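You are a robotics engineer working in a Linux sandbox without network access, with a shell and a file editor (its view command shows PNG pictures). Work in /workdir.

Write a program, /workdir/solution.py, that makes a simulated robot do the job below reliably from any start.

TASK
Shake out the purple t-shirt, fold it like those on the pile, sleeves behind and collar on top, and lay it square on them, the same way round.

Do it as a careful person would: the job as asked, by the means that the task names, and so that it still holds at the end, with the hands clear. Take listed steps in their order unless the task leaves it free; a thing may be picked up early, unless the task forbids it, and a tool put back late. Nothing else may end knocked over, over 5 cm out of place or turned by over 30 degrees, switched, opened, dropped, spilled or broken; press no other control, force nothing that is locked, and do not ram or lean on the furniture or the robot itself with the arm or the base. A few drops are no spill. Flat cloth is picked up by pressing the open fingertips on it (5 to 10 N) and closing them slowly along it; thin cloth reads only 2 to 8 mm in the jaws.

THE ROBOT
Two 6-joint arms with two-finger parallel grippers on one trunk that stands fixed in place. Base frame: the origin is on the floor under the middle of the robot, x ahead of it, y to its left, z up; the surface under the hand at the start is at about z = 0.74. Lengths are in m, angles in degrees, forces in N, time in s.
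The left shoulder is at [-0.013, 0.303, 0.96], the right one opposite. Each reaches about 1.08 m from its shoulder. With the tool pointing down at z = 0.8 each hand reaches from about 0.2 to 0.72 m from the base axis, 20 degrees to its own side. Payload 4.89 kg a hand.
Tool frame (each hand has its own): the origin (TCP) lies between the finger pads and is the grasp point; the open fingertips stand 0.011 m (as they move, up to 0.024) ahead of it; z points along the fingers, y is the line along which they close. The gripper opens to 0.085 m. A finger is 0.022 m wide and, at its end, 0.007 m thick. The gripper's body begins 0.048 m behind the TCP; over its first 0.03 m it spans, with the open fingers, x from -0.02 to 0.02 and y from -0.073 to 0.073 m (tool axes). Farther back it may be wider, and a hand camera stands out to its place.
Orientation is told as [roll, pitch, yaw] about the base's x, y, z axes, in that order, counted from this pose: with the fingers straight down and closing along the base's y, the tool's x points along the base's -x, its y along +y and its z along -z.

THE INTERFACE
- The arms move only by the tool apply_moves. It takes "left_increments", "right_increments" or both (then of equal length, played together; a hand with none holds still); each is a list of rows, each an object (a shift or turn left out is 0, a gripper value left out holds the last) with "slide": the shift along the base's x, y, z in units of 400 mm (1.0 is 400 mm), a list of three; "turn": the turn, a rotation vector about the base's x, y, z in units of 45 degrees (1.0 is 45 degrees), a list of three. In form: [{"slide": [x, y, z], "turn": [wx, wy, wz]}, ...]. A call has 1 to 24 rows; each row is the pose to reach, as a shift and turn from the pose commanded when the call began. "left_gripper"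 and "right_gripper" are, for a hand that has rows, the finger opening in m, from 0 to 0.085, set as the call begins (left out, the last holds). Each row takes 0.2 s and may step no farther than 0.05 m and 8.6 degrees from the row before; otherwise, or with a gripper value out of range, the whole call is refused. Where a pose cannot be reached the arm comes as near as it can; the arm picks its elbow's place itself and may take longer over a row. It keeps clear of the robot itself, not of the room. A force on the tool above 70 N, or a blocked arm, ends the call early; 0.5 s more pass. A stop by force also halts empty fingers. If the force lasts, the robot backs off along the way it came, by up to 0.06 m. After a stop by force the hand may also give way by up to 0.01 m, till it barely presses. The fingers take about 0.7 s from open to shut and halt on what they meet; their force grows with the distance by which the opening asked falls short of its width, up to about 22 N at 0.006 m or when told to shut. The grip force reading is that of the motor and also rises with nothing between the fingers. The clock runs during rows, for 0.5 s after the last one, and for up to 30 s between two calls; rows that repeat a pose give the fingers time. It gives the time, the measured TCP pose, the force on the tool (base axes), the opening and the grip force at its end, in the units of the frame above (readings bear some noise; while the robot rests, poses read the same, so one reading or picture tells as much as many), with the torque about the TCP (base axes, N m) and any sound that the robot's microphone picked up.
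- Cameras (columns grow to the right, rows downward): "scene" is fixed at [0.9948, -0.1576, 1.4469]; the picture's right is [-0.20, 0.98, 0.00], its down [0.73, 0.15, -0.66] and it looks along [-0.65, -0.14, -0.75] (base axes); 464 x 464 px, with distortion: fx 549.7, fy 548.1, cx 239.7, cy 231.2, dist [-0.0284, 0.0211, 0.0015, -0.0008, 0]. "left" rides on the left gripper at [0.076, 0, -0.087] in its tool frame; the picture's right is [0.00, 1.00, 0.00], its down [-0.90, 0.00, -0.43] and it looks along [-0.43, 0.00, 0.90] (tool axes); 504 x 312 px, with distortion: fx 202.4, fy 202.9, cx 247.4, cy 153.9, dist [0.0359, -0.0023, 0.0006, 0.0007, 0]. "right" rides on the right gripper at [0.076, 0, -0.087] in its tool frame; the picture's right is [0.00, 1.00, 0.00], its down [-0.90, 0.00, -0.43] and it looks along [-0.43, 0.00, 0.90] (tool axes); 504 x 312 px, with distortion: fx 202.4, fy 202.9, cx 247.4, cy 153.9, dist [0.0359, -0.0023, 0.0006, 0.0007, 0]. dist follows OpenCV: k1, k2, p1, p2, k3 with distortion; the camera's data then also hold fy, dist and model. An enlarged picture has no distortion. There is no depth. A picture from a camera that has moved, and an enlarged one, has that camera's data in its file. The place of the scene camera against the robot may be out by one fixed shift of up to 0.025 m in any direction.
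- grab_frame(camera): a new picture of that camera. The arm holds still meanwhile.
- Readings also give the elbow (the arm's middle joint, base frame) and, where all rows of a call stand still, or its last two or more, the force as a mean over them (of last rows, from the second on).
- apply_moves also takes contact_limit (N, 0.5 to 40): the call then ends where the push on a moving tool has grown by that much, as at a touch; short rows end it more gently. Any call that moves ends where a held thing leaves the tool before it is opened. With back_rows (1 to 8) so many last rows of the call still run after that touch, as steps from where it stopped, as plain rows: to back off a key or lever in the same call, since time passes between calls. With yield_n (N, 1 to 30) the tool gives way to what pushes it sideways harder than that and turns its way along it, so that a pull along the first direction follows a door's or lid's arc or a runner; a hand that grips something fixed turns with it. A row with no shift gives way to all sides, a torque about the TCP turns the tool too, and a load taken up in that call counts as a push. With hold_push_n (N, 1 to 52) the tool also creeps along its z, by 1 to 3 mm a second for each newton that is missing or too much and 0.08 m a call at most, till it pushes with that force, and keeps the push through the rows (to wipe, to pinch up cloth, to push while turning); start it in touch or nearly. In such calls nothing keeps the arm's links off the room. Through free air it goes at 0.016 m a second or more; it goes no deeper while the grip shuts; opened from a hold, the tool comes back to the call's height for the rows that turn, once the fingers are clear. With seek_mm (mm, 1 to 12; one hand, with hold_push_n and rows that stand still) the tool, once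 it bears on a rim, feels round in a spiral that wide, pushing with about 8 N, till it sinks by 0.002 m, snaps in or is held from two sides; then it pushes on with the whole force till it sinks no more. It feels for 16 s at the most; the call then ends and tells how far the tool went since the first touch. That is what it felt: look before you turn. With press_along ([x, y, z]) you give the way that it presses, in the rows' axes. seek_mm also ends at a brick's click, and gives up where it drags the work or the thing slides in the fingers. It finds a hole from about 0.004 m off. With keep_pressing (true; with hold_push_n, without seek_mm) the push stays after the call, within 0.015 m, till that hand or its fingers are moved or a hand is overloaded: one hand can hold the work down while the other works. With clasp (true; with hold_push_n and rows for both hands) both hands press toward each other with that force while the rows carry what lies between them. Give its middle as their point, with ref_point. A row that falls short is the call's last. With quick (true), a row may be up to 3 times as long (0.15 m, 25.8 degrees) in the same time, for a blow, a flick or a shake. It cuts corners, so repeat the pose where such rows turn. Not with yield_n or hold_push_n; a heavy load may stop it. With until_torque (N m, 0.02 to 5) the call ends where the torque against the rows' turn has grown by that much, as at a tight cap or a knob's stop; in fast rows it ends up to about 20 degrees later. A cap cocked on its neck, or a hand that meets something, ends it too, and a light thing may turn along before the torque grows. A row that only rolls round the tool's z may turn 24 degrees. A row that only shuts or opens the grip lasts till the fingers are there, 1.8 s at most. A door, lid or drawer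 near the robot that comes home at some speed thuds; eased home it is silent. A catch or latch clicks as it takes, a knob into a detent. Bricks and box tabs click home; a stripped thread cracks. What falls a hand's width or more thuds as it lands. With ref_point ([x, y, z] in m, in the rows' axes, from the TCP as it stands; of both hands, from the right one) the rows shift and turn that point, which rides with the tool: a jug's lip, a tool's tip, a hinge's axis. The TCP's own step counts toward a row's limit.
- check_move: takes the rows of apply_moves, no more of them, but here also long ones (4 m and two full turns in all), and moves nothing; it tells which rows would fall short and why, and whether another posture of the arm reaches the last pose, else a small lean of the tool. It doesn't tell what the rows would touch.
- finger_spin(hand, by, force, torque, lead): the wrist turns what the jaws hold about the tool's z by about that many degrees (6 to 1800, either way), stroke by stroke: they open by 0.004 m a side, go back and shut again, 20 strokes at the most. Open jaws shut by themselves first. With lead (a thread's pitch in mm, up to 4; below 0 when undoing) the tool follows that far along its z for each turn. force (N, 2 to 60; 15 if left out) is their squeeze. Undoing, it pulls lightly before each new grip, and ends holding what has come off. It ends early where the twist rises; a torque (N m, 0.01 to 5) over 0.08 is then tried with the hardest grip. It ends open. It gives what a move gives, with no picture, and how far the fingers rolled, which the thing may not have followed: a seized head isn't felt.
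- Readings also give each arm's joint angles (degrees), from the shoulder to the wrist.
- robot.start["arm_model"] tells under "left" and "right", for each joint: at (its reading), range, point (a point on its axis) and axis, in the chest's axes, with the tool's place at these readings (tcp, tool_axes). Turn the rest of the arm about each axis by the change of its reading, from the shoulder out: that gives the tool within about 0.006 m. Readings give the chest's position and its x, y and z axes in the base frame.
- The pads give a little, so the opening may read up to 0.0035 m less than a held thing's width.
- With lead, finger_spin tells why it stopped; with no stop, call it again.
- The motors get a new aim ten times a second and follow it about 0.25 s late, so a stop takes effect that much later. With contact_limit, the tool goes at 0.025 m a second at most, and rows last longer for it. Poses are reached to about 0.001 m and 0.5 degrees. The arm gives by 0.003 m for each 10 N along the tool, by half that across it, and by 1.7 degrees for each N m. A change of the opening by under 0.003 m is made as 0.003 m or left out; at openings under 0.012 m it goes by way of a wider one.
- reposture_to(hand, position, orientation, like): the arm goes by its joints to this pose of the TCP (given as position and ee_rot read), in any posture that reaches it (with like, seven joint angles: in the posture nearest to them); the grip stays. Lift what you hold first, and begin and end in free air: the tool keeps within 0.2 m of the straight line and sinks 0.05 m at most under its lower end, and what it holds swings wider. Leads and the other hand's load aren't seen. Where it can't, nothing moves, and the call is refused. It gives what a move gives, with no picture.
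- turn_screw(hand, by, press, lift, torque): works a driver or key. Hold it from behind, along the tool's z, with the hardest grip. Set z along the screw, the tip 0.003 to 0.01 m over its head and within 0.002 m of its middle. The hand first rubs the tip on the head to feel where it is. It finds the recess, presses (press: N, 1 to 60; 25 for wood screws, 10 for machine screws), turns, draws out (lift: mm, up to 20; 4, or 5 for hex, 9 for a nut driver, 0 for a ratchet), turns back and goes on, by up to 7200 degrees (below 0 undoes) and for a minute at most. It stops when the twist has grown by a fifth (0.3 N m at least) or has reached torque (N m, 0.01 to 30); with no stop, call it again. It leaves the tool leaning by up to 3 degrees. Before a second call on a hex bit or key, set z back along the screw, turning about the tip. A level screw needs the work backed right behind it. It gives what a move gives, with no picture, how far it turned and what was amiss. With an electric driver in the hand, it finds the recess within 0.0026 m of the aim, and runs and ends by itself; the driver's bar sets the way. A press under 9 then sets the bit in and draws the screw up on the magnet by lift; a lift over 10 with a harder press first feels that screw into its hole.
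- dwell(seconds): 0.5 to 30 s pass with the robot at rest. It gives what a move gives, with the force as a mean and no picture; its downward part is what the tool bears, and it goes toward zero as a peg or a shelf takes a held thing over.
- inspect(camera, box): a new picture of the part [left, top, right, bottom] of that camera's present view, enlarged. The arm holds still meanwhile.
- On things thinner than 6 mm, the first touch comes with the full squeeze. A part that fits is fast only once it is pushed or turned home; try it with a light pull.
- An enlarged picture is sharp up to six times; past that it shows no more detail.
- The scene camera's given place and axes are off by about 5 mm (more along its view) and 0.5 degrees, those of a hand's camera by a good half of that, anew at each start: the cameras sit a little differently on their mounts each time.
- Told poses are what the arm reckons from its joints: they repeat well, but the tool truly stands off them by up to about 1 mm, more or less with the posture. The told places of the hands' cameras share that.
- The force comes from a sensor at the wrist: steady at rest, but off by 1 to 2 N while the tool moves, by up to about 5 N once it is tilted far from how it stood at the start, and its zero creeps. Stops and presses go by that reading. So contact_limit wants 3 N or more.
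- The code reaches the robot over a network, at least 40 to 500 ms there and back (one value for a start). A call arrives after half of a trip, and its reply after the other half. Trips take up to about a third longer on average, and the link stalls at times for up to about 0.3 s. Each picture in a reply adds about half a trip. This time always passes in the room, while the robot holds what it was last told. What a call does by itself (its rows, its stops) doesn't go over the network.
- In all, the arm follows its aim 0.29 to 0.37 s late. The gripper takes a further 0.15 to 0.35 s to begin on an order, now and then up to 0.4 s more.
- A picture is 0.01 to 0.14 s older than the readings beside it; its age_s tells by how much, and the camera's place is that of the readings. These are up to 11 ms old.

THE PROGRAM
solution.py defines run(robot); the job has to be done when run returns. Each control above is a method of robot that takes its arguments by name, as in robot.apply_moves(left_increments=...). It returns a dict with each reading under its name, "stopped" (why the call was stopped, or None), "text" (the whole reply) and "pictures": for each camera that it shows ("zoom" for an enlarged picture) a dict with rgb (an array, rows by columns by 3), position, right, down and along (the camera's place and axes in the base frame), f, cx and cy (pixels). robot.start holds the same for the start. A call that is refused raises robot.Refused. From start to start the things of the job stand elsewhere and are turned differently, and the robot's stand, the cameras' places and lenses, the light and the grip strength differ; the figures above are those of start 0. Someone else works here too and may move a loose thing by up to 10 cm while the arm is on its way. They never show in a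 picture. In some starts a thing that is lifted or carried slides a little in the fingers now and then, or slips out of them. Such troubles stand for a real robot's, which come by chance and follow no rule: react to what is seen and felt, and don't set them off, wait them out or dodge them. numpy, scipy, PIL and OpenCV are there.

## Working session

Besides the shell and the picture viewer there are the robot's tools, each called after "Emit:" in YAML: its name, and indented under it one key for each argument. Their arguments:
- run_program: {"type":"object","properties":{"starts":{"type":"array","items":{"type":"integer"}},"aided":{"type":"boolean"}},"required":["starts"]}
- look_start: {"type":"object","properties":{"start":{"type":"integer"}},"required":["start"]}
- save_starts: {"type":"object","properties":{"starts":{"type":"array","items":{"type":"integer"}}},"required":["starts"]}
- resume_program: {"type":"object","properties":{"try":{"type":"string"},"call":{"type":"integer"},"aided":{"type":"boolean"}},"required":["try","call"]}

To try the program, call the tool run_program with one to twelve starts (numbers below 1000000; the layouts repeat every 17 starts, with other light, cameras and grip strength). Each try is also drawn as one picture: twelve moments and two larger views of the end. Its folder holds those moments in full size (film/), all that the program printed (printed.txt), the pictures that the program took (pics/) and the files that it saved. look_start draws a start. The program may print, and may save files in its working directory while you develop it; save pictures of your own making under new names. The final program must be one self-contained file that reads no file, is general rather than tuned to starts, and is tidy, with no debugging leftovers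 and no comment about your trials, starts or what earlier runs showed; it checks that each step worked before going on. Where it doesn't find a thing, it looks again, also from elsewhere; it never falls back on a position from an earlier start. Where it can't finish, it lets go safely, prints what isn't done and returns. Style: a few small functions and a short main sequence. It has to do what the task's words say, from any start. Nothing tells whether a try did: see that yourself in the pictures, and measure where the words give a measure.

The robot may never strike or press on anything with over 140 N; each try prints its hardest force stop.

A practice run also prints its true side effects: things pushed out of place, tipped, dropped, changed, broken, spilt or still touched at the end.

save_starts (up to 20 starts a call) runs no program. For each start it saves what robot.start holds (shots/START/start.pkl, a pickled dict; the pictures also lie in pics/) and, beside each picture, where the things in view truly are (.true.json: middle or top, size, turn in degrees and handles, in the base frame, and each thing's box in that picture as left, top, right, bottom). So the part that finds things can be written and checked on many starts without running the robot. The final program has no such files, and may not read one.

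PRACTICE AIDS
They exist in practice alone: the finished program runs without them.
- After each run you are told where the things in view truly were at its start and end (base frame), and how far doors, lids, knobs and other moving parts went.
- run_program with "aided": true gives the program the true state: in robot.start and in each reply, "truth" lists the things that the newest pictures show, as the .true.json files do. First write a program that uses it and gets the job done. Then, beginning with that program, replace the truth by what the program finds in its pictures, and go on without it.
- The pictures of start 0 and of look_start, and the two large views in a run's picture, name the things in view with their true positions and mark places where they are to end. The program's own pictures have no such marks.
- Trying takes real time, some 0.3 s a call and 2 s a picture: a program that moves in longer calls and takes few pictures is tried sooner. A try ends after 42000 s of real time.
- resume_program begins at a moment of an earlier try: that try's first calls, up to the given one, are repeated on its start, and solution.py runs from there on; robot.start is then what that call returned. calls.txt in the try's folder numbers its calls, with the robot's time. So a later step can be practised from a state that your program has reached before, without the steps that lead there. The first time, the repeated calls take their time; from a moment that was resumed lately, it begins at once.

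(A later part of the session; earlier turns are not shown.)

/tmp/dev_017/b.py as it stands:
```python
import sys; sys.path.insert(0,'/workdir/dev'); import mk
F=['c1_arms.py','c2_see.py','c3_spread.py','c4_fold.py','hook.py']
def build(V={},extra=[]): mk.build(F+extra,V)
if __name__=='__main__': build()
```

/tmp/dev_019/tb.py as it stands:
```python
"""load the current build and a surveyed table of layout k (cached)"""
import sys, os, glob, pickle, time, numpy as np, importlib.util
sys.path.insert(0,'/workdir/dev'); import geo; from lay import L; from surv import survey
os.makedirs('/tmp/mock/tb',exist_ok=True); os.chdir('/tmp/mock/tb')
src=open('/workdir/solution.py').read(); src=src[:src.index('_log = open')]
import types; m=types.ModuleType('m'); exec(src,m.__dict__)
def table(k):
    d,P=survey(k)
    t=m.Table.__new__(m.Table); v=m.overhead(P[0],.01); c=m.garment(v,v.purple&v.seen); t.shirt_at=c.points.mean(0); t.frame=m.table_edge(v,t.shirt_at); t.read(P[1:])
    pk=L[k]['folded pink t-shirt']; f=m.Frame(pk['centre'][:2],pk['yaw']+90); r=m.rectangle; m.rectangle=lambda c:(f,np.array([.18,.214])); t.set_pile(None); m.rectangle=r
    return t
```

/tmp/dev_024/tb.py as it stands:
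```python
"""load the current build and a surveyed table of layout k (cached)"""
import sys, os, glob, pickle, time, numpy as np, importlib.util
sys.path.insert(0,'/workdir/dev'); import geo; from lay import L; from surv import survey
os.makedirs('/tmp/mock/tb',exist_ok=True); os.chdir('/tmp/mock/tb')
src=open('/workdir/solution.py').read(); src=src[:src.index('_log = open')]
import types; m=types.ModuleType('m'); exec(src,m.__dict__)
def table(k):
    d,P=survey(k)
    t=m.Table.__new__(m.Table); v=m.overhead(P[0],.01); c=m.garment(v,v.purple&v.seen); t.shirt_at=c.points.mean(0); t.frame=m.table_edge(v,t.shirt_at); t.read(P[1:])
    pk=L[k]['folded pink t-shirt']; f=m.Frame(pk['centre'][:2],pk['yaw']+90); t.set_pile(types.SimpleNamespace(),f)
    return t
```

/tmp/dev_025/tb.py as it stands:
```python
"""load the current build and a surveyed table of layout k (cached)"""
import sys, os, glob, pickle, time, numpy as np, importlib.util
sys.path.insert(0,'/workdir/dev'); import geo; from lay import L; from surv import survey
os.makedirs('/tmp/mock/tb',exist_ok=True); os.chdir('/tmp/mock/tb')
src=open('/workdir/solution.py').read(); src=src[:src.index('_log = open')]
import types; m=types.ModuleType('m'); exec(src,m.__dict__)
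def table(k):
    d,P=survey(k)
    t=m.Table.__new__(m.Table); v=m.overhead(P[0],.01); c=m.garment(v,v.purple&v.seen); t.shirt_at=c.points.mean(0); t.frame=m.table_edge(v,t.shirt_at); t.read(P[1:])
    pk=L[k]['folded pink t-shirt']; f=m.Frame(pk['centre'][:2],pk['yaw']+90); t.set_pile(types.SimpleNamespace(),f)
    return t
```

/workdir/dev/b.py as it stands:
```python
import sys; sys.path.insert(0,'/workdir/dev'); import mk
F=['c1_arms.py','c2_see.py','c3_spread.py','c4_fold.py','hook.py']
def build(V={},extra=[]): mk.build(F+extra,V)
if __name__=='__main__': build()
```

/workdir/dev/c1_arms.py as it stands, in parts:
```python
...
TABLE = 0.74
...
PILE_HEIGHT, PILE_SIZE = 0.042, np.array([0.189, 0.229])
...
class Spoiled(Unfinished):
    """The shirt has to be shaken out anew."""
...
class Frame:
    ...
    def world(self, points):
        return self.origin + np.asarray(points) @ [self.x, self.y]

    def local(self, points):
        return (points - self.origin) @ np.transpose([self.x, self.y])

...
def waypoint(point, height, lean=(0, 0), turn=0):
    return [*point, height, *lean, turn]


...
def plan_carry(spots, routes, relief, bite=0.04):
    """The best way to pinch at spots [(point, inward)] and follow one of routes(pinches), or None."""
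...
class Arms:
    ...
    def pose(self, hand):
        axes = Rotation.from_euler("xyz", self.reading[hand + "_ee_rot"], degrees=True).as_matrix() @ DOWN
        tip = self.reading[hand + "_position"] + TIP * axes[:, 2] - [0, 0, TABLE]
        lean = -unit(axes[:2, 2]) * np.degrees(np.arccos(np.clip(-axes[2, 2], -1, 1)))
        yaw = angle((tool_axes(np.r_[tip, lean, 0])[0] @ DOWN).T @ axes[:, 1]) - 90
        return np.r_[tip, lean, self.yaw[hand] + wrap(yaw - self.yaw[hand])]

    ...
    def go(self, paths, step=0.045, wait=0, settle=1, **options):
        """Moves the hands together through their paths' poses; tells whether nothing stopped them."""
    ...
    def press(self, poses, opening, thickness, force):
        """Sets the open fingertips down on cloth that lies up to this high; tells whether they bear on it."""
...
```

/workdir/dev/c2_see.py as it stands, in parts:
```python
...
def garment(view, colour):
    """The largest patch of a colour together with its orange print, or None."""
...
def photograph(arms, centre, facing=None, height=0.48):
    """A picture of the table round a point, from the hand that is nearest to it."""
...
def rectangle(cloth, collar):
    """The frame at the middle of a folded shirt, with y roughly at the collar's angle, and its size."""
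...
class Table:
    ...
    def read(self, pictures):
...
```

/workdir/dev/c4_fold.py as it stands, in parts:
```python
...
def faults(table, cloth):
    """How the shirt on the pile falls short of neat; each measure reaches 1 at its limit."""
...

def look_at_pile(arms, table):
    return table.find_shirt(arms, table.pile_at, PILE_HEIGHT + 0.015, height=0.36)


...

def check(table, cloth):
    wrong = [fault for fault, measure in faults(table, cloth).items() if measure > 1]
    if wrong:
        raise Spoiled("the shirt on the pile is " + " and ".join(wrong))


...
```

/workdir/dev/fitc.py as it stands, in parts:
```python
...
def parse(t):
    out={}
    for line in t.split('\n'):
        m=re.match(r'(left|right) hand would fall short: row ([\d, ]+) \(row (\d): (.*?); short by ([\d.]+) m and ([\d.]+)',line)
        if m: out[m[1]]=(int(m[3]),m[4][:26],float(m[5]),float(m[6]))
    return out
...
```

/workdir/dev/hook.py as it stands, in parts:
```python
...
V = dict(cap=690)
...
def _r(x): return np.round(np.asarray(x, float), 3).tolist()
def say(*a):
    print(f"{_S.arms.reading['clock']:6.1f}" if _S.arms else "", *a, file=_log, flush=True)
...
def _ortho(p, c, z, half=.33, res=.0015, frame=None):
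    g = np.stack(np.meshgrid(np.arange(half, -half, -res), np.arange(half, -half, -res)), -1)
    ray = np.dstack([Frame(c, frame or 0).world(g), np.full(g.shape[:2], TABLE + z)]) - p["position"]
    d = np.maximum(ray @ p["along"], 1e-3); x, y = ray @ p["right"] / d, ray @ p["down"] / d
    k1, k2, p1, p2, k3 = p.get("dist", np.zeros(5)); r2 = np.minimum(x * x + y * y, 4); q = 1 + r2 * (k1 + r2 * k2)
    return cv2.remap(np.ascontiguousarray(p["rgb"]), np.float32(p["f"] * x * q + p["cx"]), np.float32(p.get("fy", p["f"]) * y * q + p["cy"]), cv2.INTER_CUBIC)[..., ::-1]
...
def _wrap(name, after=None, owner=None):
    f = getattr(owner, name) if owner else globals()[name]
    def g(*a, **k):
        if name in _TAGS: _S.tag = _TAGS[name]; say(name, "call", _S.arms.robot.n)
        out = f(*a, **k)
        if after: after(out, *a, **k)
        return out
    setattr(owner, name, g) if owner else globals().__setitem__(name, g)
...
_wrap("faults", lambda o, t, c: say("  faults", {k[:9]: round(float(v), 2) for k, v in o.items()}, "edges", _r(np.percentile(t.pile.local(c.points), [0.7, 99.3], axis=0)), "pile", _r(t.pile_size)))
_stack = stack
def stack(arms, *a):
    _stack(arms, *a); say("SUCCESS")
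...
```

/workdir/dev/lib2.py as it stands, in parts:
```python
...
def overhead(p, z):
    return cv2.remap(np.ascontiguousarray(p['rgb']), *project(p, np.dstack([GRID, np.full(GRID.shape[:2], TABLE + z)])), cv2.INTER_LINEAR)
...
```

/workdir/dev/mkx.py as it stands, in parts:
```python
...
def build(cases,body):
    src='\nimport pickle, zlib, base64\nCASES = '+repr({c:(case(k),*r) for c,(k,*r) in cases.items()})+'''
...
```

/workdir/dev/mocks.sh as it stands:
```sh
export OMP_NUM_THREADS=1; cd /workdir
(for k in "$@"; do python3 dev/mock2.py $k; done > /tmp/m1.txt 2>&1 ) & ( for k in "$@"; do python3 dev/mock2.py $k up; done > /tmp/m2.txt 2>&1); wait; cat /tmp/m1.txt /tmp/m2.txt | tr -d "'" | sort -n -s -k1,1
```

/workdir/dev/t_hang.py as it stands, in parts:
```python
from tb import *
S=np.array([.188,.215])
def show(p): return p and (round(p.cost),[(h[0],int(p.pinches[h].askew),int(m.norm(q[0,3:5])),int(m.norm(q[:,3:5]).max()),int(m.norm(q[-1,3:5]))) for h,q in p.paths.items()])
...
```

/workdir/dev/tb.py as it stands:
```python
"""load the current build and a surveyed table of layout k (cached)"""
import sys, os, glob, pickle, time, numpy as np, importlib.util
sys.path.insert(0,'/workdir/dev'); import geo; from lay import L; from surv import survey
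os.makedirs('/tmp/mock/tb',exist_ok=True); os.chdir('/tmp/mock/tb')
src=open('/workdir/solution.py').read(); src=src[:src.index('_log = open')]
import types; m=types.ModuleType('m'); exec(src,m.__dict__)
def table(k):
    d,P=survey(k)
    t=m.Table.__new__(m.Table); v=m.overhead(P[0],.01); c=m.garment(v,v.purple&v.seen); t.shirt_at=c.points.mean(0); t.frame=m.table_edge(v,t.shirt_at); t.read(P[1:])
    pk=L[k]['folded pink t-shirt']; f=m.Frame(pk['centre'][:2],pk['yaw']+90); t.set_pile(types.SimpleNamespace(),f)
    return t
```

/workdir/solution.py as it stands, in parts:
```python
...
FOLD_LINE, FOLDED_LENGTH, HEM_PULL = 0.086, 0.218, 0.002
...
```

View /workdir/v/a.png

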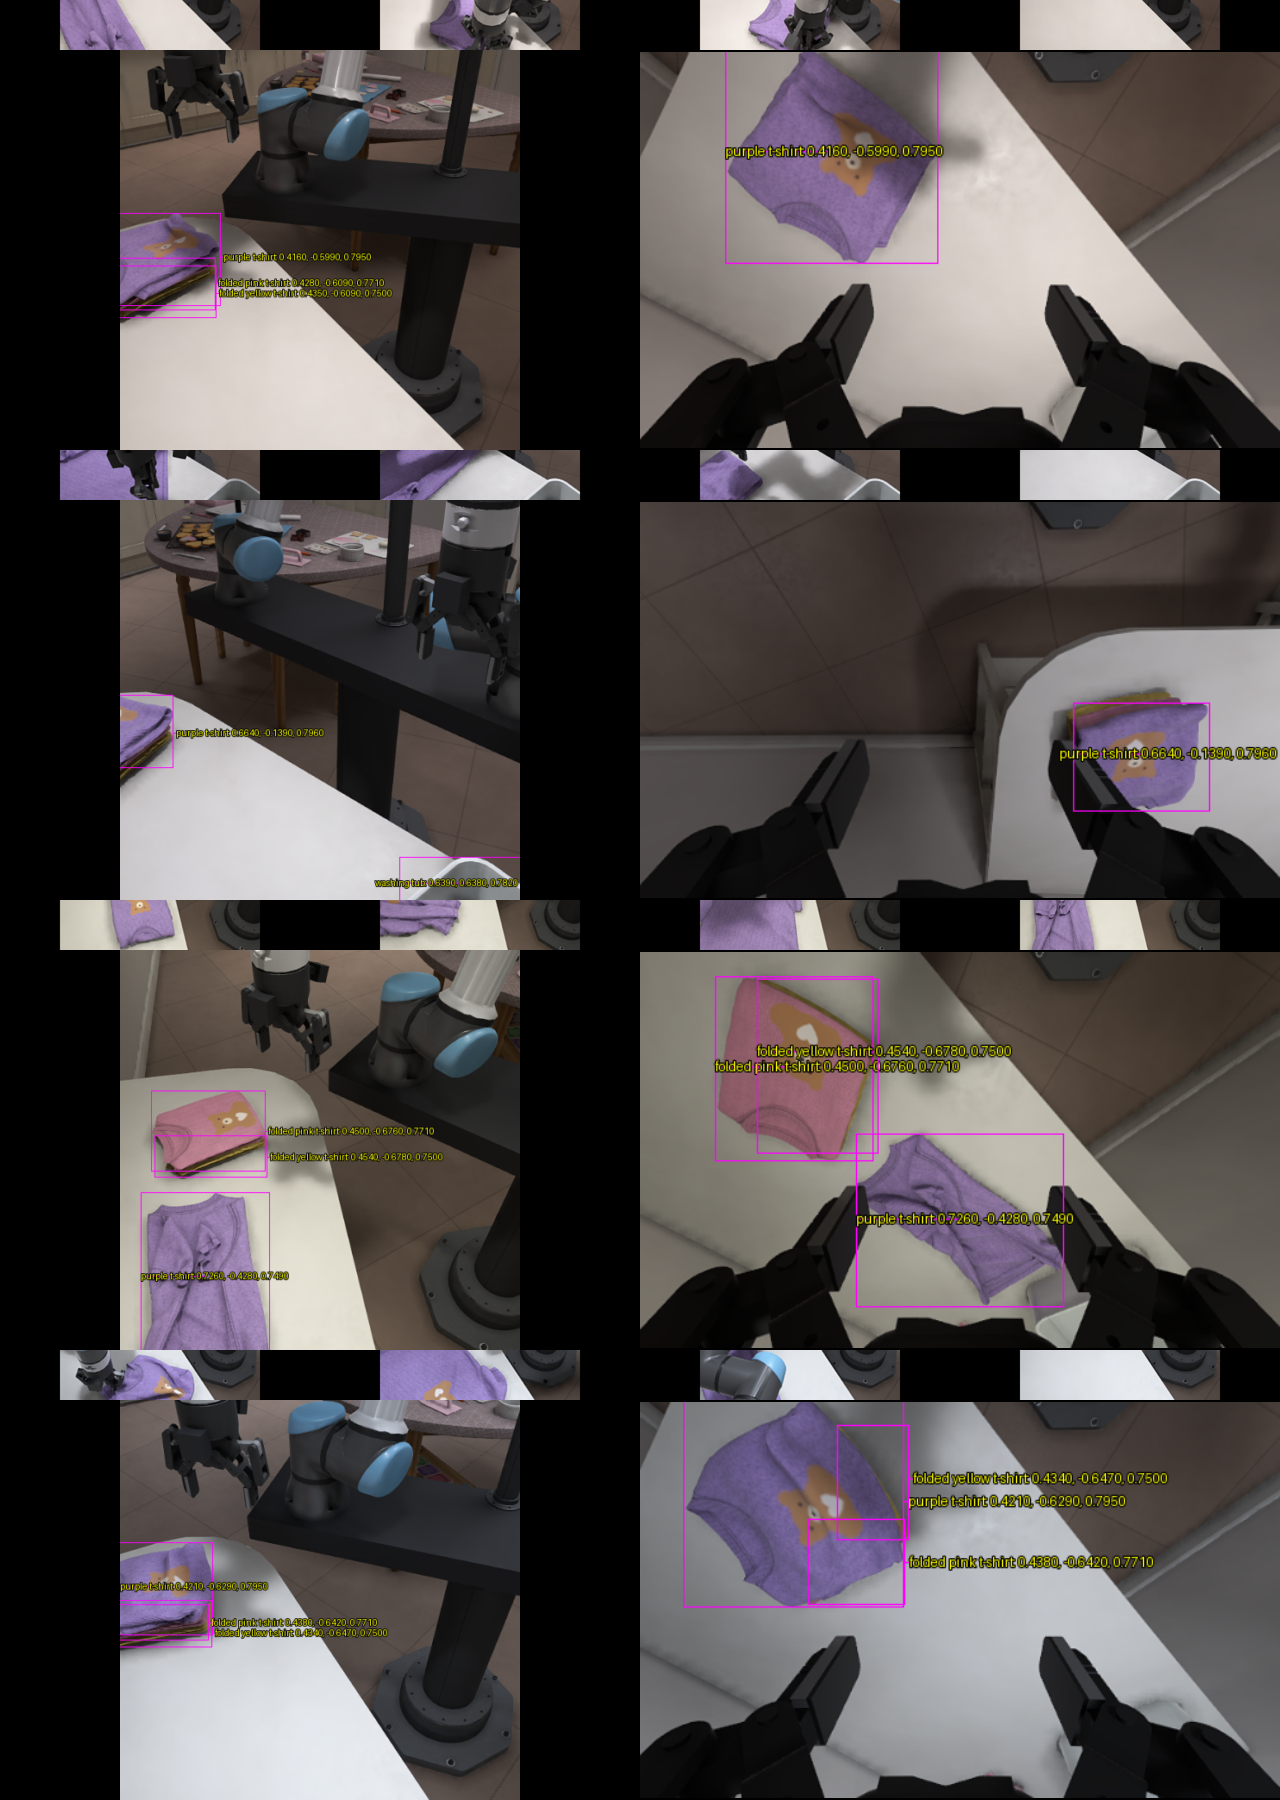

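```bash
cd /workdir/dev; python3 - <<'E'
def sub(f,a,b,n=1):
    s=open(f).read(); assert s.count(a)==1,(f,a,s.count(a))
    open(f,'w').write(s.replace(a,b))
sub('c4_fold.py','''def look_at_pile(''','''def lowest_point(arms, table, side):
    """How far down this side of the pile the shirt reaches, as a height; it is looked at aslant."""
    picture = photograph(arms, table.pile.world([0.36 * side, 0.08]), table.pile.y, 0.2)
    view = overhead(picture, 0)
    cloth = garment(view, view.purple & view.seen)
    if cloth is None:
        return PILE_HEIGHT
    edge, camera = ((side * table.pile.local(points)[..., 0]).max() for points in (cloth.outline, picture["position"][:2]))
    return (picture["position"][2] - TABLE) * (PILE_SIZE[0] / 2 + 0.01 - edge) / (camera - edge)


def look_at_pile(''')
sub('c4_fold.py','''        check(table, cloth)
    except Spoiled:
''','''        check(table, cloth)
        if any(lowest_point(arms, table, side) < 0.018 for side in (1, -1)):
            raise Spoiled("a corner of the shirt hangs down the pile's side")
    except Spoiled:
''')
sub('hook.py','''_stack = stack
''','''def _low(o, arms, table, side):
    say("  lowest", side, round(o, 3), "call", arms.robot.n, "cam", _r(table.pile.local(_S.pic["position"][:2])))
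    cv2.imwrite(f"w{_S.k:02d}_side{side}.png", _ortho(_S.pic, table.pile.origin, 0, .18, .0008, table.pile.angle))
_wrap("lowest_point", _low)
_lowest, _lay_on_pile = lowest_point, lay_on_pile
def lowest_point(arms, table, side): return _S.low[side]
def lay_on_pile(arms, table, *a):
    cloth = _lay_on_pile(arms, table, *a); f = faults(table, cloth)
    _S.low = {side: _lowest(arms, table, side) for side in (1, -1)}
    if V.get("pat") and max(f.values()) < 1.3:
        say("PAT"); package, size = rectangle(cloth, table.pile.angle)
        for x in (0.06, -0.06):
            spot = package.world([x, 0.045 - size[1] / 2])
            plan = plan_carry([(spot, package.y)], lambda p: [(0, [[waypoint(spot, 0.1)]])], table.relief)
            if plan:
                (hand, path), = plan.paths.items()
                if arms.press({hand: path[0]}, 0.03, 0.024, 6):
                    say("  pressed", _r(arms.pose(hand)))
                    if V["pat"] == 2: arms.go({hand: [arms.pose(hand)]}, settle=3, opening=0.06, hold_push_n=4, press_along=[0, 0, -1])
                arms.go({hand: [arms.pose(hand) + [0, 0, .09, 0, 0, 0]]}, settle=0)
        cloth = look_at_pile(arms, table)
    return cloth
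_stack = stack
''')
E
python3 b.py; cat mock2.py | head -80; bash mocks.sh 2 1
```

```text
[]
"""kinematic mock: real survey pictures, then a scripted drawn shirt; checks planners and bugs"""
import sys, os, glob, pickle, json, time, numpy as np, cv2, importlib.util
sys.path.insert(0,'/workdir/dev'); import geo, mock1; from lay import L
from scipy.spatial.transform import Rotation as Rot
FLAT=mock1.FLAT; R0=mock1.R0
k=int(sys.argv[1]); os.makedirs(f'/tmp/mock/{k}{"u"*(len(sys.argv)>2)}',exist_ok=True); os.chdir(f'/tmp/mock/{k}{"u"*(len(sys.argv)>2)}')
sp=importlib.util.spec_from_file_location('m','/workdir/solution.py'); m=importlib.util.module_from_spec(sp); sp.loader.exec_module(m)
from surv import survey; d,P=survey(k)
pk=L[k]['folded pink t-shirt']; PILE=m.Frame(pk['centre'][:2],pk['yaw']+90); RECT=np.array([(.09,-.11),(.09,.11),(-.09,.11),(-.09,-.11)])
W=dict(poly=None,frame=None,bear=None,q=list(P))
class Robot(mock1.Robot):
    def apply_moves(s,**a): return dict(super().apply_moves(**a),stopped=None,text='')
    def grab_frame(s,camera):
        if camera=='scene': return dict(pictures={camera:s.start['pictures'][camera]})
        if W['q']: return dict(pictures={camera:W['q'].pop(0)})
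        p=dict(s.start['pictures'][camera]); R=Rot.from_euler('xyz',s.st[camera+'_ee_rot'],degrees=True).as_matrix()@R0
        p.update(position=s.st[camera+'_position']+R@[.076,0,-.087],right=R@[0,1,0],down=R@[-.903,0,-.43],along=R@[-.43,0,.903])
        im=np.full((312,504,3),170,np.uint8)
        def draw(f,q,z,c):
            q=np.vstack([np.linspace(a,b,8) for a,b in zip(q,np.roll(q,-1,0))])
            cv2.fillPoly(im,[np.nan_to_num(geo.project(p,np.c_[f.world(q),np.full(len(q),.74+z)])).round().astype(np.int32)],c)
        B=RECT*.3+[0,-.06]; draw(PILE,RECT,.03,(200,110,150)); draw(PILE,B,.03,(200,130,60))
        if W['poly'] is None:
            if m._S.tag=='' and W.get('pile'): return dict(pictures={camera:P[0]})
            W['pile']=1
        else:
            z=.052 if m.norm(W['frame'].origin-PILE.origin)<.02 else .008; draw(W['frame'],W['poly'],z,(135,100,180))
            if W['bear'] is not None: draw(W['frame'],B+W['bear'],z,(200,130,60))
        p['rgb']=im; return dict(pictures={camera:p})
def after(name,fn):
    f=getattr(m,name)
    def g(*a,**k):
        t=time.time(); o=f(*a,**k); fn(o,*a); (not o or time.time()-t>5) and print(f'{name}:{bool(o)}:{time.time()-t:.0f}s',end=' '); return o
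    setattr(m,name,g)
def drawn(o,*a):
    if o: W.update(frame=o,poly=np.array([(0,-.03),(.04,.02),(.09,.2),(.06,.36),(0,.47),(-.07,.35),(-.05,.2),(-.03,.02)]),bear=None)
def tips(o,*a):
    if o: W.update(frame=m.Frame(o.world([0,.33]),o.angle+180),poly=np.minimum(FLAT,[1,.36]),bear=np.array([0,.25]) if len(sys.argv)>2 and len(a)<5 else None)
def hem(o,*a):
    if o: W.update(frame=m.Frame(o.world([0,-.015]),o.angle),poly=FLAT*[1,1]-np.outer(FLAT[:,0]*(abs(FLAT[:,0])>.22),[.1,0]),bear=None); print('lay',round(m.wrap(o.angle-a[1].frame.angle)),a[1].frame.local(o.origin).round(2),end=' ')
after('draw_out',drawn); after('lay_by_tips',tips); after('lay_by_hem',hem)
_c=m.Arms.carry
def carry(s,plan,*a,**k):
    o=_c(s,plan,*a,**k); t=m._S.tag
    if t in('side','half','tug','placed'): print(t,plan and (''.join(h[0] for h in plan.paths),round(plan.cost))+tuple(f'{p.askew}>{plan.paths[h][-1,5]-plan.paths[h][0,5]:.0f}' for h,p in plan.pinches.items() if p.askew)+((round(list(plan.paths.values())[0][-1,5]-list(plan.paths.values())[0][0,5]),[int(m.norm(p[-1,3:5])) for p in plan.paths.values()]) if t in('tug','placed') else ()),end=' ')
    if o and t=='side':
        q=np.vstack([np.linspace(a,b,6) for a,b in zip(W['poly'],np.roll(W['poly'],-1,0))]) if len(W['poly'])<20 else W['poly']
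        for p in plan.pinches.values():
            x,y=W['frame'].local(p.spot); side=np.sign(x); z=(q[:,1]<.17) if y<.16 else q[:,1]>=.17; q[z&(side*q[:,0]>.092),0]=side*.092
        W['poly']=q
    if o and t=='half': W.update(frame=m.Frame(W['frame'].world([0,.32]),W['frame'].angle),poly=RECT*[1,1.1],bear=None)
    if o and t=='placed': W.update(frame=plan.note[0],poly=RECT,bear=np.array([0,.02]))
    return o
m.Arms.carry=carry
_sp=m.Table.set_pile
def sp(t,a,f):
    global PILE
    if W['frame'] is not None and W['bear'] is not None and m.norm(W['frame'].origin-PILE.origin)<.02: W['frame']=f
    PILE=f; _sp(t,a,f)
m.Table.set_pile=sp
r=Robot(int(d.split('start')[1]) if os.path.exists('/workdir/shots/'+d.split('start')[1]) else k,None); r.start['pictures']={c:geo.load(f'{d}/pics/000_{c}.png') for c in ('scene','left','right')}
m.LAST_START=0; m.V['cap']=1e5 ; m.stack=m._stack; print(k,end=' '); m.run(r); print('clock',r.st['clock'])
1 lay 0 [-0.08  0.07] side (rl, 9) side (rl, 9) half (lr, 70) placed (lr, 263, 89, [30, 7]) placed (lr, 435, 60, [33, 42]) clock 225.6
1 lay -180 [-0.04  0.47] side (l, 4) side (l, 3) side (lr, 46) half (rl, 60) placed (rl, 81, -31, [33, 37]) clock 201.8
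2 lay 100 [-0.22  0.29] side (rl, 101) side (r, 5) side (r, 3) half (lr, 152, -20>40) placed (lr, 749, 9, [30, 23]) placed (lr, 319, 69, [33, 7]) clock 284.3
2 lay -110 [0.14 0.33] side (lr, 193) side (r, 5) side (r, 2) half (rl, 101, 40>-80) placed (rl, 841, 29, [33, 37]) placed (lr, 179, -98, [30, 7]) clock 284.6
```

```bash
cd /workdir/dev; export OMP_NUM_THREADS=1; sed -i 's/S=np.array(\[.188,.215\])/S=np.array([.178,.208])/' t_hang.py; (timeout 560 python3 t_hang.py 0 4 8 9 13 > /tmp/a.txt &  timeout 560 python3 t_hang.py 2 6 11 12 14 16 > /tmp/b.txt; wait); cat /tmp/a.txt /tmp/b.txt
```

```text
0 pile [-0.41  0.25] goals [[0, 0], [0, -3], [0, -6], [0, -9], [0, -12], [0, -15], [6, 0], [6, -3], [6, -6], [6, -9], [6, -12], [6, -15], [12, 0], [12, -3], [12, -6], [12, -9], [12, -12], [12, -15], [12, -18]] 1.5
   1 package [0.06 0.27] 34 STOP (885, [('l', 0, 22, 31, 31), ('r', 0, 0, 30, 7)]) (array([0.05, 0.13]), -106) (689, [('l', 0, 15, 58, 31), ('r', 0, 52, 52, 16)]) (array([ 0.12, -0.18]), [('r', 4), ('r', 4), ('r', 4), ('r', 4)]) 61.3 s
   -1 package [-0.18  0.24] -146 STOP (937, [('r', 0, 0, 30, 30), ('l', 0, 22, 67, 60)]) (array([0.08, 0.14]), -76) (569, [('l', 0, 7, 60, 30), ('r', 0, 29, 29, 16)]) (array([ 0.12, -0.18]), [('r', 4), ('r', 4), ('r', 4), ('r', 4)]) 72.8 s
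4 pile [-0.37  0.23] goals [[0, 0], [6, 0], [12, 0], [12, -3], [12, -6], [12, -9]] 1.2
   1 package [0.1  0.22] 45 STOP (905, [('l', 0, 14, 30, 30), ('r', 0, 14, 37, 16)]) (array([-0.  ,  0.12]), -115) (734, [('l', 0, 14, 58, 37), ('r', 0, 52, 52, 33)]) (array([ 0.12, -0.09]), [('r', 2), ('r', 2), ('l', 48), ('r', 2)]) 19.9 s
   -1 package [-0.12  0.24] -135 STOP (685, [('r', 0, 0, 29, 29), ('l', 0, 29, 33, 16)]) (array([-0.  ,  0.12]), 45) (526, [('l', 0, 0, 61, 33), ('r', 0, 29, 29, 7)]) (array([ 0.12, -0.09]), [('r', 2), ('r', 2), ('l', 48), ('r', 2)]) 20.5 s
8 pile [-0.37  0.21] goals [[0, 0], [6, 0], [12, 0], [12, -3], [12, -6]] 0.9
   1 package [0.04 0.3 ] 24 STOP (557, [('l', 0, 15, 31, 31), ('r', 0, 0, 37, 7)]) (array([0.03, 0.13]), -106) (379, [('l', 0, 0, 43, 37), ('r', 0, 30, 31, 10)]) (array([ 0.12, -0.  ]), [('r', 2), ('r', 2)]) 15.8 s
   -1 package [-0.14  0.27] -146 STOP (488, [('r', 0, 0, 30, 30), ('l', 0, 22, 23, 21)]) (array([-0.04,  0.18]), 44) (365, [('l', 0, 0, 53, 16), ('r', 0, 30, 30, 30)]) (array([ 0.06, -0.  ]), [('r', 2), ('r', 2)]) 12.9 s
9 pile [-0.35  0.25] goals [[0, 0], [6, 0], [6, -3], [6, -6], [6, -9], [6, -12], [12, 0], [12, -3], [12, -6], [12, -9], [12, -12]] 0.9
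   1 package [0.1  0.27] 45 STOP (629, [('l', 0, 15, 33, 33), ('r', 0, 7, 30, 7)]) (array([0.05, 0.14]), -105) (493, [('l', 0, 0, 37, 27), ('r', 0, 30, 33, 16)]) (array([ 0.12, -0.09]), [('r', 2), ('r', 2), ('l', 28), ('r', 2)]) 26.7 s
   -1 package [-0.11  0.3 ] -135 STOP (605, [('r', 0, 0, 29, 29), ('l', 0, 30, 30, 27)]) (array([-0.04,  0.18]), 45) (459, [('l', 0, 0, 45, 40), ('r', 0, 30, 30, 16)]) (array([ 0.06, -0.09]), [('r', 2), ('r', 2), ('r', 58), ('r', 2)]) 27.4 s
13 pile [-0.35  0.25] goals [[0, 0], [6, 0], [12, 0], [12, -3], [12, -6], [12, -9]] 1.6
   1 package [0.09 0.27] 44 STOP (586, [('l', 0, 15, 33, 33), ('r', 0, 7, 30, 7)]) (array([0.01, 0.13]), -106) (445, [('l', 0, 0, 54, 30), ('r', 0, 29, 48, 48)]) (array([0.12, 0.  ]), [('r', 3), ('r', 3)]) 21.3 s
   -1 package [-0.13  0.26] -126 STOP (648, [('r', 0, 0, 30, 30), ('l', 0, 30, 30, 16)]) (array([-0.05,  0.18]), 44) (508, [('l', 0, 0, 69, 22), ('r', 0, 29, 47, 47)]) (array([ 0.06, -0.  ]), [('r', 3), ('r', 3)]) 22.7 s
2 pile [-0.39  0.23] goals [[0, 0], [0, -3], [0, -6], [6, 0], [6, -3], [6, -6], [6, -9], [6, -12], [12, 0], [12, -3], [12, -6], [12, -9], [12, -12]] 1.2
   1 package [0.09 0.32] 34 STOP (700, [('l', 0, 22, 37, 33), ('r', 0, 15, 38, 30)]) (array([0.06, 0.14]), -86) (457, [('l', 0, 7, 37, 37), ('r', 0, 29, 29, 7)]) (array([ 0.12, -0.12]), [('r', 4), ('r', 4), ('l', 16), ('r', 4)]) 44.2 s
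   -1 package [-0.13  0.27] -126 STOP (589, [('r', 0, 0, 30, 30), ('l', 0, 29, 31, 23)]) (array([-0.04,  0.17]), 44) (439, [('l', 0, 0, 38, 37), ('r', 0, 30, 30, 0)]) (array([ 0.12, -0.12]), [('r', 4), ('r', 4), ('l', 16), ('r', 4)]) 37.9 s
6 pile [-0.41  0.19] goals [[0, 0], [6, 0], [6, -3], [12, 0], [12, -3], [12, -6]] 0.8
   1 package [0.08 0.3 ] 45 STOP (462, [('l', 0, 7, 33, 33), ('r', 0, 15, 33, 15)]) (array([-0.03,  0.14]), -105) (318, [('l', 0, 0, 37, 31), ('r', 0, 30, 30, 7)]) (array([ 0.06, -0.  ]), [('r', 2), ('r', 2)]) 22.8 s
   -1 package [-0.16  0.21] -165 (265, [('r', 0, 0, 16, 10), ('l', 0, 15, 50, 21)]) (array([0., 0.]), []) 0.3 s
11 pile [-0.4   0.23] goals [[0, 0], [0, -3], [0, -6], [0, -9], [0, -12], [6, 0], [6, -3], [6, -6], [6, -9], [6, -12], [12, 0], [12, -3], [12, -6], [12, -9], [12, -12], [12, -15]] 1.3
   1 package [0.06 0.29] 35 STOP (546, [('l', 0, 14, 31, 31), ('r', 0, 7, 30, 22)]) (array([-0.02,  0.13]), -105) (396, [('l', 0, 0, 48, 31), ('r', 0, 30, 33, 7)]) (array([ 0.  , -0.12]), [('r', 2), ('r', 11)]) 49.8 s
   -1 package [-0.15  0.28] -125 (405, [('r', 0, 0, 33, 33), ('l', 0, 29, 54, 54)]) (array([ 0.  , -0.12]), [('r', 2), ('r', 11)]) 1.8 s
12 pile [-0.39  0.25] goals [[0, 0], [6, 0], [6, -3], [6, -6], [12, 0], [12, -3], [12, -6], [12, -9]] 1.1
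   1 package [0.08 0.25] 55 STOP (580, [('l', 0, 15, 30, 30), ('r', 0, 15, 31, 16)]) (array([-0.02,  0.13]), -105) (401, [('l', 0, 0, 54, 30), ('r', 0, 30, 33, 23)]) (array([ 0.12, -0.  ]), [('r', 2), ('r', 2)]) 21.4 s
   -1 package [-0.13  0.28] -125 STOP (563, [('r', 0, 0, 30, 30), ('l', 0, 30, 30, 27)]) (array([-0.09,  0.18]), 45) (428, [('l', 0, 0, 45, 23), ('r', 0, 30, 30, 16)]) (array([ 0.06, -0.06]), [('r', 2), ('r', 2), ('r', 225), ('r', 2)]) 13.0 s
14 pile [-0.37  0.19] goals [[0, 0], [0, -3], [0, -6], [6, 0], [6, -3], [6, -6], [12, 0], [12, -3], [12, -6]] 0.5
   1 package [0.1  0.28] 45 STOP (570, [('l', 0, 15, 33, 33), ('r', 0, 7, 30, 15)]) (array([0.04, 0.14]), -105) (432, [('l', 0, 0, 53, 40), ('r', 0, 30, 33, 16)]) (array([-0.  , -0.06]), [('r', 4), ('r', 48)]) 20.9 s
   -1 package [-0.12  0.26] -125 (515, [('r', 0, 0, 16, 15), ('l', 0, 30, 67, 27)]) (array([-0.  , -0.03]), [('r', 4), ('r', 48)]) 0.7 s
16 pile [-0.39  0.25] goals [[0, 0], [6, 0], [12, 0], [12, -3], [12, -6]] 0.9
   1 package [0.11 0.26] 44 STOP (436, [('l', 0, 0, 33, 33), ('r', 0, 22, 33, 15)]) (array([-0.08,  0.14]), -106) (296, [('l', 0, 0, 37, 27), ('r', 0, 30, 30, 16)]) (array([ 0.06, -0.  ]), [('r', 2), ('l', 2)]) 15.7 s
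   -1 package [-0.12  0.28] -146 (210, [('r', 0, 0, 27, 23), ('l', 0, 15, 53, 23)]) (array([0., 0.]), []) 0.4 s
```

```bash
cd /workdir; python3 - <<'E'
import sys; sys.path.insert(0,'/workdir/dev'); import b
B=dict(FOLD_LINE=0.083,HEM_PULL=0.012); A={}
V={37:(A,1),44:(B,2),35:(B,1),41:(A,2),34:(A,1),36:(B,2),38:(B,1),42:(A,2),43:(A,1),47:(B,2),46:(A,2),50:(B,1)}
b.build({k:dict(v,pat=p,cap=720) for k,(v,p) in V.items()})
E
tail -c 1200 solution.py | head -5; grep -n "^VARIANTS" solution.py | cut -c1-700; rm -rf keep/dev_034; cp -r dev keep/dev_034; python3 -c "import ast;ast.parse(open('solution.py').read())"
```

```text
[37, 44, 35, 41, 34, 36, 38, 42, 43, 47, 46, 50]
rt["pictures"].get("scene")
    V.update(VARIANTS.get(str(round(float(sc["f"]) + float(sc["position"][0]), 3)), {}) if sc else {}); say(V); globals().update({k: v for k, v in V.items() if k.isupper()})
    try: globals().get("experiment", _run)(_Robot(robot))
    except Exception:
        say(traceback.format_exc()); print("CRASH", traceback.format_exc()[-300:])
1312:VARIANTS = {'610.179': {'pat': 1, 'cap': 720, 'start': 37}, '586.247': {'FOLD_LINE': 0.083, 'HEM_PULL': 0.012, 'pat': 2, 'cap': 720, 'start': 44}, '610.34': {'FOLD_LINE': 0.083, 'HEM_PULL': 0.012, 'pat': 1, 'cap': 720, 'start': 35}, '610.218': {'pat': 2, 'cap': 720, 'start': 41}, '530.56': {'pat': 1, 'cap': 720, 'start': 34}, '539.624': {'FOLD_LINE': 0.083, 'HEM_PULL': 0.012, 'pat': 2, 'cap': 720, 'start': 36}, '586.161': {'FOLD_LINE': 0.083, 'HEM_PULL': 0.012, 'pat': 1, 'cap': 720, 'start': 38}, '610.197': {'pat': 2, 'cap': 720, 'start': 42}, '494.092': {'pat': 1, 'cap': 720, 'start': 43}, '540.778': {'FOLD_LINE': 0.083, 'HEM_PULL': 0.012, 'pat': 2, 'cap': 720, 'start': 47}, '498.356':
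```

Emit:
run_program:
  starts: [34,35,36,37,38,41,42,43,44,46,47,50]
  aided: true

```text
start 34: the program ran to its end; ended at 742 s after 288 calls; force stops 0; side effects: none; picture: runs/034_start34/film.png
truly, at the start (base frame, m): purple t-shirt middle [0.731, -0.352, 0.775], its own corners (two of the hem, then the upper outer ends) [[0.767, -0.326, 0.741], [0.746, -0.375, 0.742], [0.656, -0.44, 0.741], [0.718, -0.283, 0.741]], the middle of its top edge [0.71, -0.372, 0.796], 18% lying open; folded pink t-shirt middle [0.453, -0.656, 0.771], turned -153.0 degrees; folded yellow t-shirt middle [0.45, -0.659, 0.75], turned -154.0 degrees
truly, at the end (base frame, m): purple t-shirt middle [0.599, -0.461, 0.749], its own corners (two of the hem, then the upper outer ends) [[0.41, -0.47, 0.763], [0.465, -0.438, 0.746], [0.693, -0.236, 0.745], [0.651, -0.685, 0.756]], the middle of its top edge [0.787, -0.476, 0.742], 68% lying open; folded pink t-shirt middle [0.453, -0.656, 0.771], turned -153.0 degrees; folded yellow t-shirt middle [0.45, -0.659, 0.75], turned -154.0 degrees
Starting over: the shirt could not be folded in half
Not done: cap

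start 35: the program ran to its end; ended at 527 s after 206 calls; force stops 0; side effects: none; picture: runs/034_start35/film.png
truly, at the start (base frame, m): purple t-shirt middle [0.669, 0.165, 0.772], its own corners (two of the hem, then the upper outer ends) [[0.59, 0.159, 0.741], [0.662, 0.168, 0.741], [0.718, 0.066, 0.741], [0.614, 0.241, 0.741]], the middle of its top edge [0.753, 0.141, 0.745], 20% lying open; washing tub middle [0.624, 0.552, 0.782], turned -97.0 degrees; folded pink t-shirt middle [0.685, -0.235, 0.771], turned -121.0 degrees; folded yellow t-shirt middle [0.682, -0.236, 0.75], turned -122.0 degrees
truly, at the end (base frame, m): purple t-shirt middle [0.666, -0.223, 0.794], its own corners (two of the hem, then the upper outer ends) [[0.759, -0.196, 0.785], [0.697, -0.294, 0.786], [0.734, -0.214, 0.796], [0.671, -0.264, 0.798]], the middle of its top edge [0.778, -0.297, 0.783], 32% lying open; washing tub middle [0.624, 0.552, 0.782], turned -97.0 degrees; folded pink t-shirt middle [0.685, -0.235, 0.771], turned -121.0 degrees; folded yellow t-shirt middle [0.682, -0.236, 0.75], turned -122.0 degrees

start 36: the program ran to its end; ended at 736 s after 280 calls; force stops 0; side effects: none; picture: runs/034_start36/film.png
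truly, at the start (base frame, m): purple t-shirt middle [0.678, -0.335, 0.775], its own corners (two of the hem, then the upper outer ends) [[0.642, -0.361, 0.741], [0.663, -0.312, 0.742], [0.752, -0.247, 0.741], [0.69, -0.404, 0.741]], the middle of its top edge [0.699, -0.315, 0.796], 19% lying open; folded pink t-shirt middle [0.417, -0.608, 0.771], turned -134.0 degrees; folded yellow t-shirt middle [0.417, -0.613, 0.75], turned -135.0 degrees
truly, at the end (base frame, m): purple t-shirt middle [0.743, -0.349, 0.751], its own corners (two of the hem, then the upper outer ends) [[0.741, -0.211, 0.742], [0.773, -0.233, 0.75], [0.933, -0.446, 0.758], [0.526, -0.342, 0.754]], the middle of its top edge [0.718, -0.497, 0.744], 59% lying open; folded pink t-shirt middle [0.424, -0.613, 0.771], turned -130.0 degrees; folded yellow t-shirt middle [0.428, -0.615, 0.75], turned -131.0 degrees
Starting over: a corner of the shirt hangs down the pile's side
Not done: cap

start 37: the program ran to its end; ended at 724 s after 273 calls; force stops 0; side effects: none; picture: runs/034_start37/film.png
truly, at the start (base frame, m): purple t-shirt middle [0.716, 0.218, 0.775], its own corners (two of the hem, then the upper outer ends) [[0.723, 0.262, 0.741], [0.743, 0.212, 0.742], [0.726, 0.102, 0.741], [0.658, 0.258, 0.741]], the middle of its top edge [0.715, 0.188, 0.796], 18% lying open; folded pink t-shirt middle [0.706, -0.168, 0.771], turned -120.0 degrees; folded yellow t-shirt middle [0.704, -0.168, 0.75], turned -121.0 degrees; washing tub middle [0.711, 0.566, 0.782], turned -110.0 degrees
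truly, at the end (base frame, m): purple t-shirt middle [0.719, 0.105, 0.746], its own corners (two of the hem, then the upper outer ends) [[0.92, 0.275, 0.754], [0.954, -0.021, 0.753], [0.69, -0.054, 0.742], [0.586, 0.311, 0.751]], the middle of its top edge [0.525, 0.059, 0.742], 86% lying open; washing tub middle [0.711, 0.566, 0.782], turned -110.0 degrees
Starting over: practice
Not done: cap

start 38: the program ran to its end; ended at 473 s after 187 calls; force stops 0; side effects: none; picture: runs/034_start38/film.png
truly, at the start (base frame, m): purple t-shirt middle [0.696, -0.387, 0.775], its own corners (two of the hem, then the upper outer ends) [[0.732, -0.361, 0.741], [0.71, -0.411, 0.742], [0.621, -0.476, 0.741], [0.683, -0.318, 0.741]], the middle of its top edge [0.675, -0.408, 0.796], 18% lying open; folded pink t-shirt middle [0.442, -0.67, 0.771], turned -123.0 degrees; folded yellow t-shirt middle [0.447, -0.672, 0.75], turned -124.0 degrees
truly, at the end (base frame, m): purple t-shirt middle [0.425, -0.649, 0.796], its own corners (two of the hem, then the upper outer ends) [[0.518, -0.659, 0.784], [0.426, -0.77, 0.793], [0.452, -0.645, 0.793], [0.453, -0.698, 0.8]], the middle of its top edge [0.527, -0.723, 0.783], 29% lying open; folded yellow t-shirt middle [0.456, -0.675, 0.75], turned -127.0 degrees

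start 41: the program ran to its end; ended at 612 s after 234 calls; force stops 0; side effects: none; picture: runs/034_start41/film.png
truly, at the start (base frame, m): purple t-shirt middle [0.666, 0.242, 0.775], its own corners (two of the hem, then the upper outer ends) [[0.659, 0.198, 0.741], [0.639, 0.248, 0.742], [0.657, 0.357, 0.741], [0.724, 0.202, 0.741]], the middle of its top edge [0.667, 0.271, 0.796], 19% lying open; folded pink t-shirt middle [0.668, -0.132, 0.771], turned -75.0 degrees; washing tub middle [0.638, 0.634, 0.782], turned -99.0 degrees; folded yellow t-shirt middle [0.673, -0.131, 0.75], turned -76.0 degrees
truly, at the end (base frame, m): purple t-shirt middle [0.631, -0.167, 0.795], its own corners (two of the hem, then the upper outer ends) [[0.673, -0.111, 0.786], [0.712, -0.229, 0.779], [0.702, -0.226, 0.79], [0.661, -0.108, 0.792]], the middle of its top edge [0.758, -0.146, 0.783], 31% lying open; washing tub middle [0.638, 0.634, 0.782], turned -99.0 degrees

start 42: the program ran to its end; ended at 608 s after 253 calls; force stops 0; side effects: none; picture: runs/034_start42/film.png
truly, at the start (base frame, m): purple t-shirt middle [0.677, -0.331, 0.772], its own corners (two of the hem, then the upper outer ends) [[0.738, -0.382, 0.741], [0.68, -0.338, 0.741], [0.713, -0.227, 0.741], [0.663, -0.423, 0.741]], the middle of its top edge [0.635, -0.254, 0.745], 20% lying open; folded pink t-shirt middle [0.412, -0.58, 0.771], turned -113.0 degrees; folded yellow t-shirt middle [0.412, -0.586, 0.75], turned -114.0 degrees
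truly, at the end (base frame, m): purple t-shirt middle [0.377, -0.562, 0.794], its own corners (two of the hem, then the upper outer ends) [[0.476, -0.513, 0.791], [0.389, -0.673, 0.78], [0.369, -0.602, 0.787], [0.448, -0.526, 0.8]], the middle of its top edge [0.499, -0.621, 0.783], 31% lying open; folded pink t-shirt middle [0.412, -0.58, 0.771], turned -113.0 degrees; folded yellow t-shirt middle [0.412, -0.586, 0.75], turned -114.0 degrees
Starting over: the shirt could not be folded in half

start 43: the program ran to its end; ended at 741 s after 246 calls; force stops 0; side effects: none; picture: runs/034_start43/film.png
truly, at the start (base frame, m): purple t-shirt middle [0.677, -0.331, 0.772], its own corners (two of the hem, then the upper outer ends) [[0.738, -0.382, 0.741], [0.68, -0.338, 0.741], [0.713, -0.227, 0.741], [0.663, -0.423, 0.741]], the middle of its top edge [0.635, -0.254, 0.745], 20% lying open; folded pink t-shirt middle [0.452, -0.6, 0.771], turned -121.0 degrees; folded yellow t-shirt middle [0.456, -0.602, 0.75], turned -122.0 degrees
truly, at the end (base frame, m): purple t-shirt middle [0.68, -0.405, 0.756], its own corners (two of the hem, then the upper outer ends) [[0.637, -0.2, 0.742], [0.574, -0.26, 0.742], [0.627, -0.471, 0.75], [0.76, -0.389, 0.741]], the middle of its top edge [0.729, -0.573, 0.742], 37% lying open; folded pink t-shirt middle [0.452, -0.6, 0.771], turned -121.0 degrees; folded yellow t-shirt middle [0.456, -0.602, 0.75], turned -122.0 degrees
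Starting over: the folded shirt could not be laid on the pile
Starting over: the folded shirt could not be laid on the pile
Not done: cap

start 44: the program ran to its end; ended at 732 s after 275 calls; force stops 0; side effects: none; picture: runs/034_start44/film.png
truly, at the start (base frame, m): purple t-shirt middle [0.719, 0.215, 0.772], its own corners (two of the hem, then the upper outer ends) [[0.64, 0.209, 0.741], [0.712, 0.218, 0.741], [0.768, 0.116, 0.741], [0.664, 0.291, 0.741]], the middle of its top edge [0.803, 0.191, 0.745], 20% lying open; folded pink t-shirt middle [0.748, -0.168, 0.771], turned -75.0 degrees; folded yellow t-shirt middle [0.753, -0.167, 0.75], turned -76.0 degrees; washing tub middle [0.735, 0.61, 0.782], turned -99.0 degrees
truly, at the end (base frame, m): purple t-shirt middle [0.724, -0.17, 0.796], its own corners (two of the hem, then the upper outer ends) [[0.785, -0.037, 0.766], [0.795, -0.265, 0.769], [0.76, -0.128, 0.806], [0.769, -0.201, 0.8]], the middle of its top edge [0.843, -0.13, 0.783], 31% lying open
Starting over: the folded shirt could not be laid on the pile
Not done: cap

start 46: the program ran to its end; ended at 744 s after 277 calls; force stops 0; side effects: none; picture: runs/034_start46/film.png
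truly, at the start (base frame, m): purple t-shirt middle [0.731, -0.281, 0.775], its own corners (two of the hem, then the upper outer ends) [[0.767, -0.255, 0.741], [0.746, -0.305, 0.742], [0.656, -0.37, 0.741], [0.718, -0.212, 0.741]], the middle of its top edge [0.71, -0.302, 0.796], 18% lying open; folded pink t-shirt middle [0.477, -0.58, 0.771], turned -113.0 degrees; folded yellow t-shirt middle [0.476, -0.586, 0.75], turned -114.0 degrees
truly, at the end (base frame, m): purple t-shirt middle [0.702, -0.305, 0.744], its own corners (two of the hem, then the upper outer ends) [[0.859, -0.118, 0.759], [0.943, -0.406, 0.759], [0.649, -0.556, 0.757], [0.573, -0.189, 0.741]], the middle of its top edge [0.507, -0.34, 0.742], 94% lying open; folded pink t-shirt middle [0.481, -0.591, 0.771], turned -115.0 degrees; folded yellow t-shirt middle [0.483, -0.594, 0.75], turned -116.0 degrees
Starting over: a corner of the shirt hangs down the pile's side
Not done: cap

start 47: the program ran to its end; ended at 758 s after 290 calls; force stops 0; side effects: none; picture: runs/034_start47/film.png
truly, at the start (base frame, m): purple t-shirt middle [0.696, -0.321, 0.772], its own corners (two of the hem, then the upper outer ends) [[0.636, -0.269, 0.741], [0.693, -0.314, 0.741], [0.661, -0.425, 0.741], [0.711, -0.228, 0.741]], the middle of its top edge [0.739, -0.397, 0.745], 20% lying open; folded pink t-shirt middle [0.454, -0.589, 0.771], turned -115.0 degrees; folded yellow t-shirt middle [0.456, -0.593, 0.75], turned -116.0 degrees
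truly, at the end (base frame, m): purple t-shirt middle [0.706, -0.371, 0.745], its own corners (two of the hem, then the upper outer ends) [[0.466, -0.456, 0.742], [0.686, -0.616, 0.742], [0.891, -0.42, 0.741], [0.602, -0.136, 0.747]], the middle of its top edge [0.84, -0.218, 0.742], 90% lying open; folded pink t-shirt middle [0.427, -0.586, 0.771], turned -128.0 degrees; folded yellow t-shirt middle [0.436, -0.591, 0.75], turned -127.0 degrees
Starting over: the shirt on the pile is of another size and not showing its collar in the middle
Not done: cap

start 50: the program ran to its end; ended at 743 s after 279 calls; force stops 0; side effects: none; picture: runs/034_start50/film.png
truly, at the start (base frame, m): purple t-shirt middle [0.713, -0.23, 0.775], its own corners (two of the hem, then the upper outer ends) [[0.677, -0.255, 0.741], [0.698, -0.206, 0.742], [0.788, -0.141, 0.741], [0.726, -0.298, 0.741]], the middle of its top edge [0.734, -0.209, 0.796], 19% lying open; folded pink t-shirt middle [0.463, -0.521, 0.771], turned -106.0 degrees; folded yellow t-shirt middle [0.461, -0.527, 0.75], turned -107.0 degrees
truly, at the end (base frame, m): purple t-shirt middle [0.807, -0.228, 0.756], its own corners (two of the hem, then the upper outer ends) [[0.879, -0.152, 0.745], [0.809, -0.14, 0.749], [0.798, -0.22, 0.763], [0.849, -0.213, 0.762]], the middle of its top edge [0.859, -0.13, 0.744], 24% lying open; folded pink t-shirt middle [0.439, -0.509, 0.771], turned -111.0 degrees; folded yellow t-shirt middle [0.444, -0.522, 0.75], turned -107.0 degrees
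Starting over: the shirt on the pile is not showing its front
Not done: cap
```

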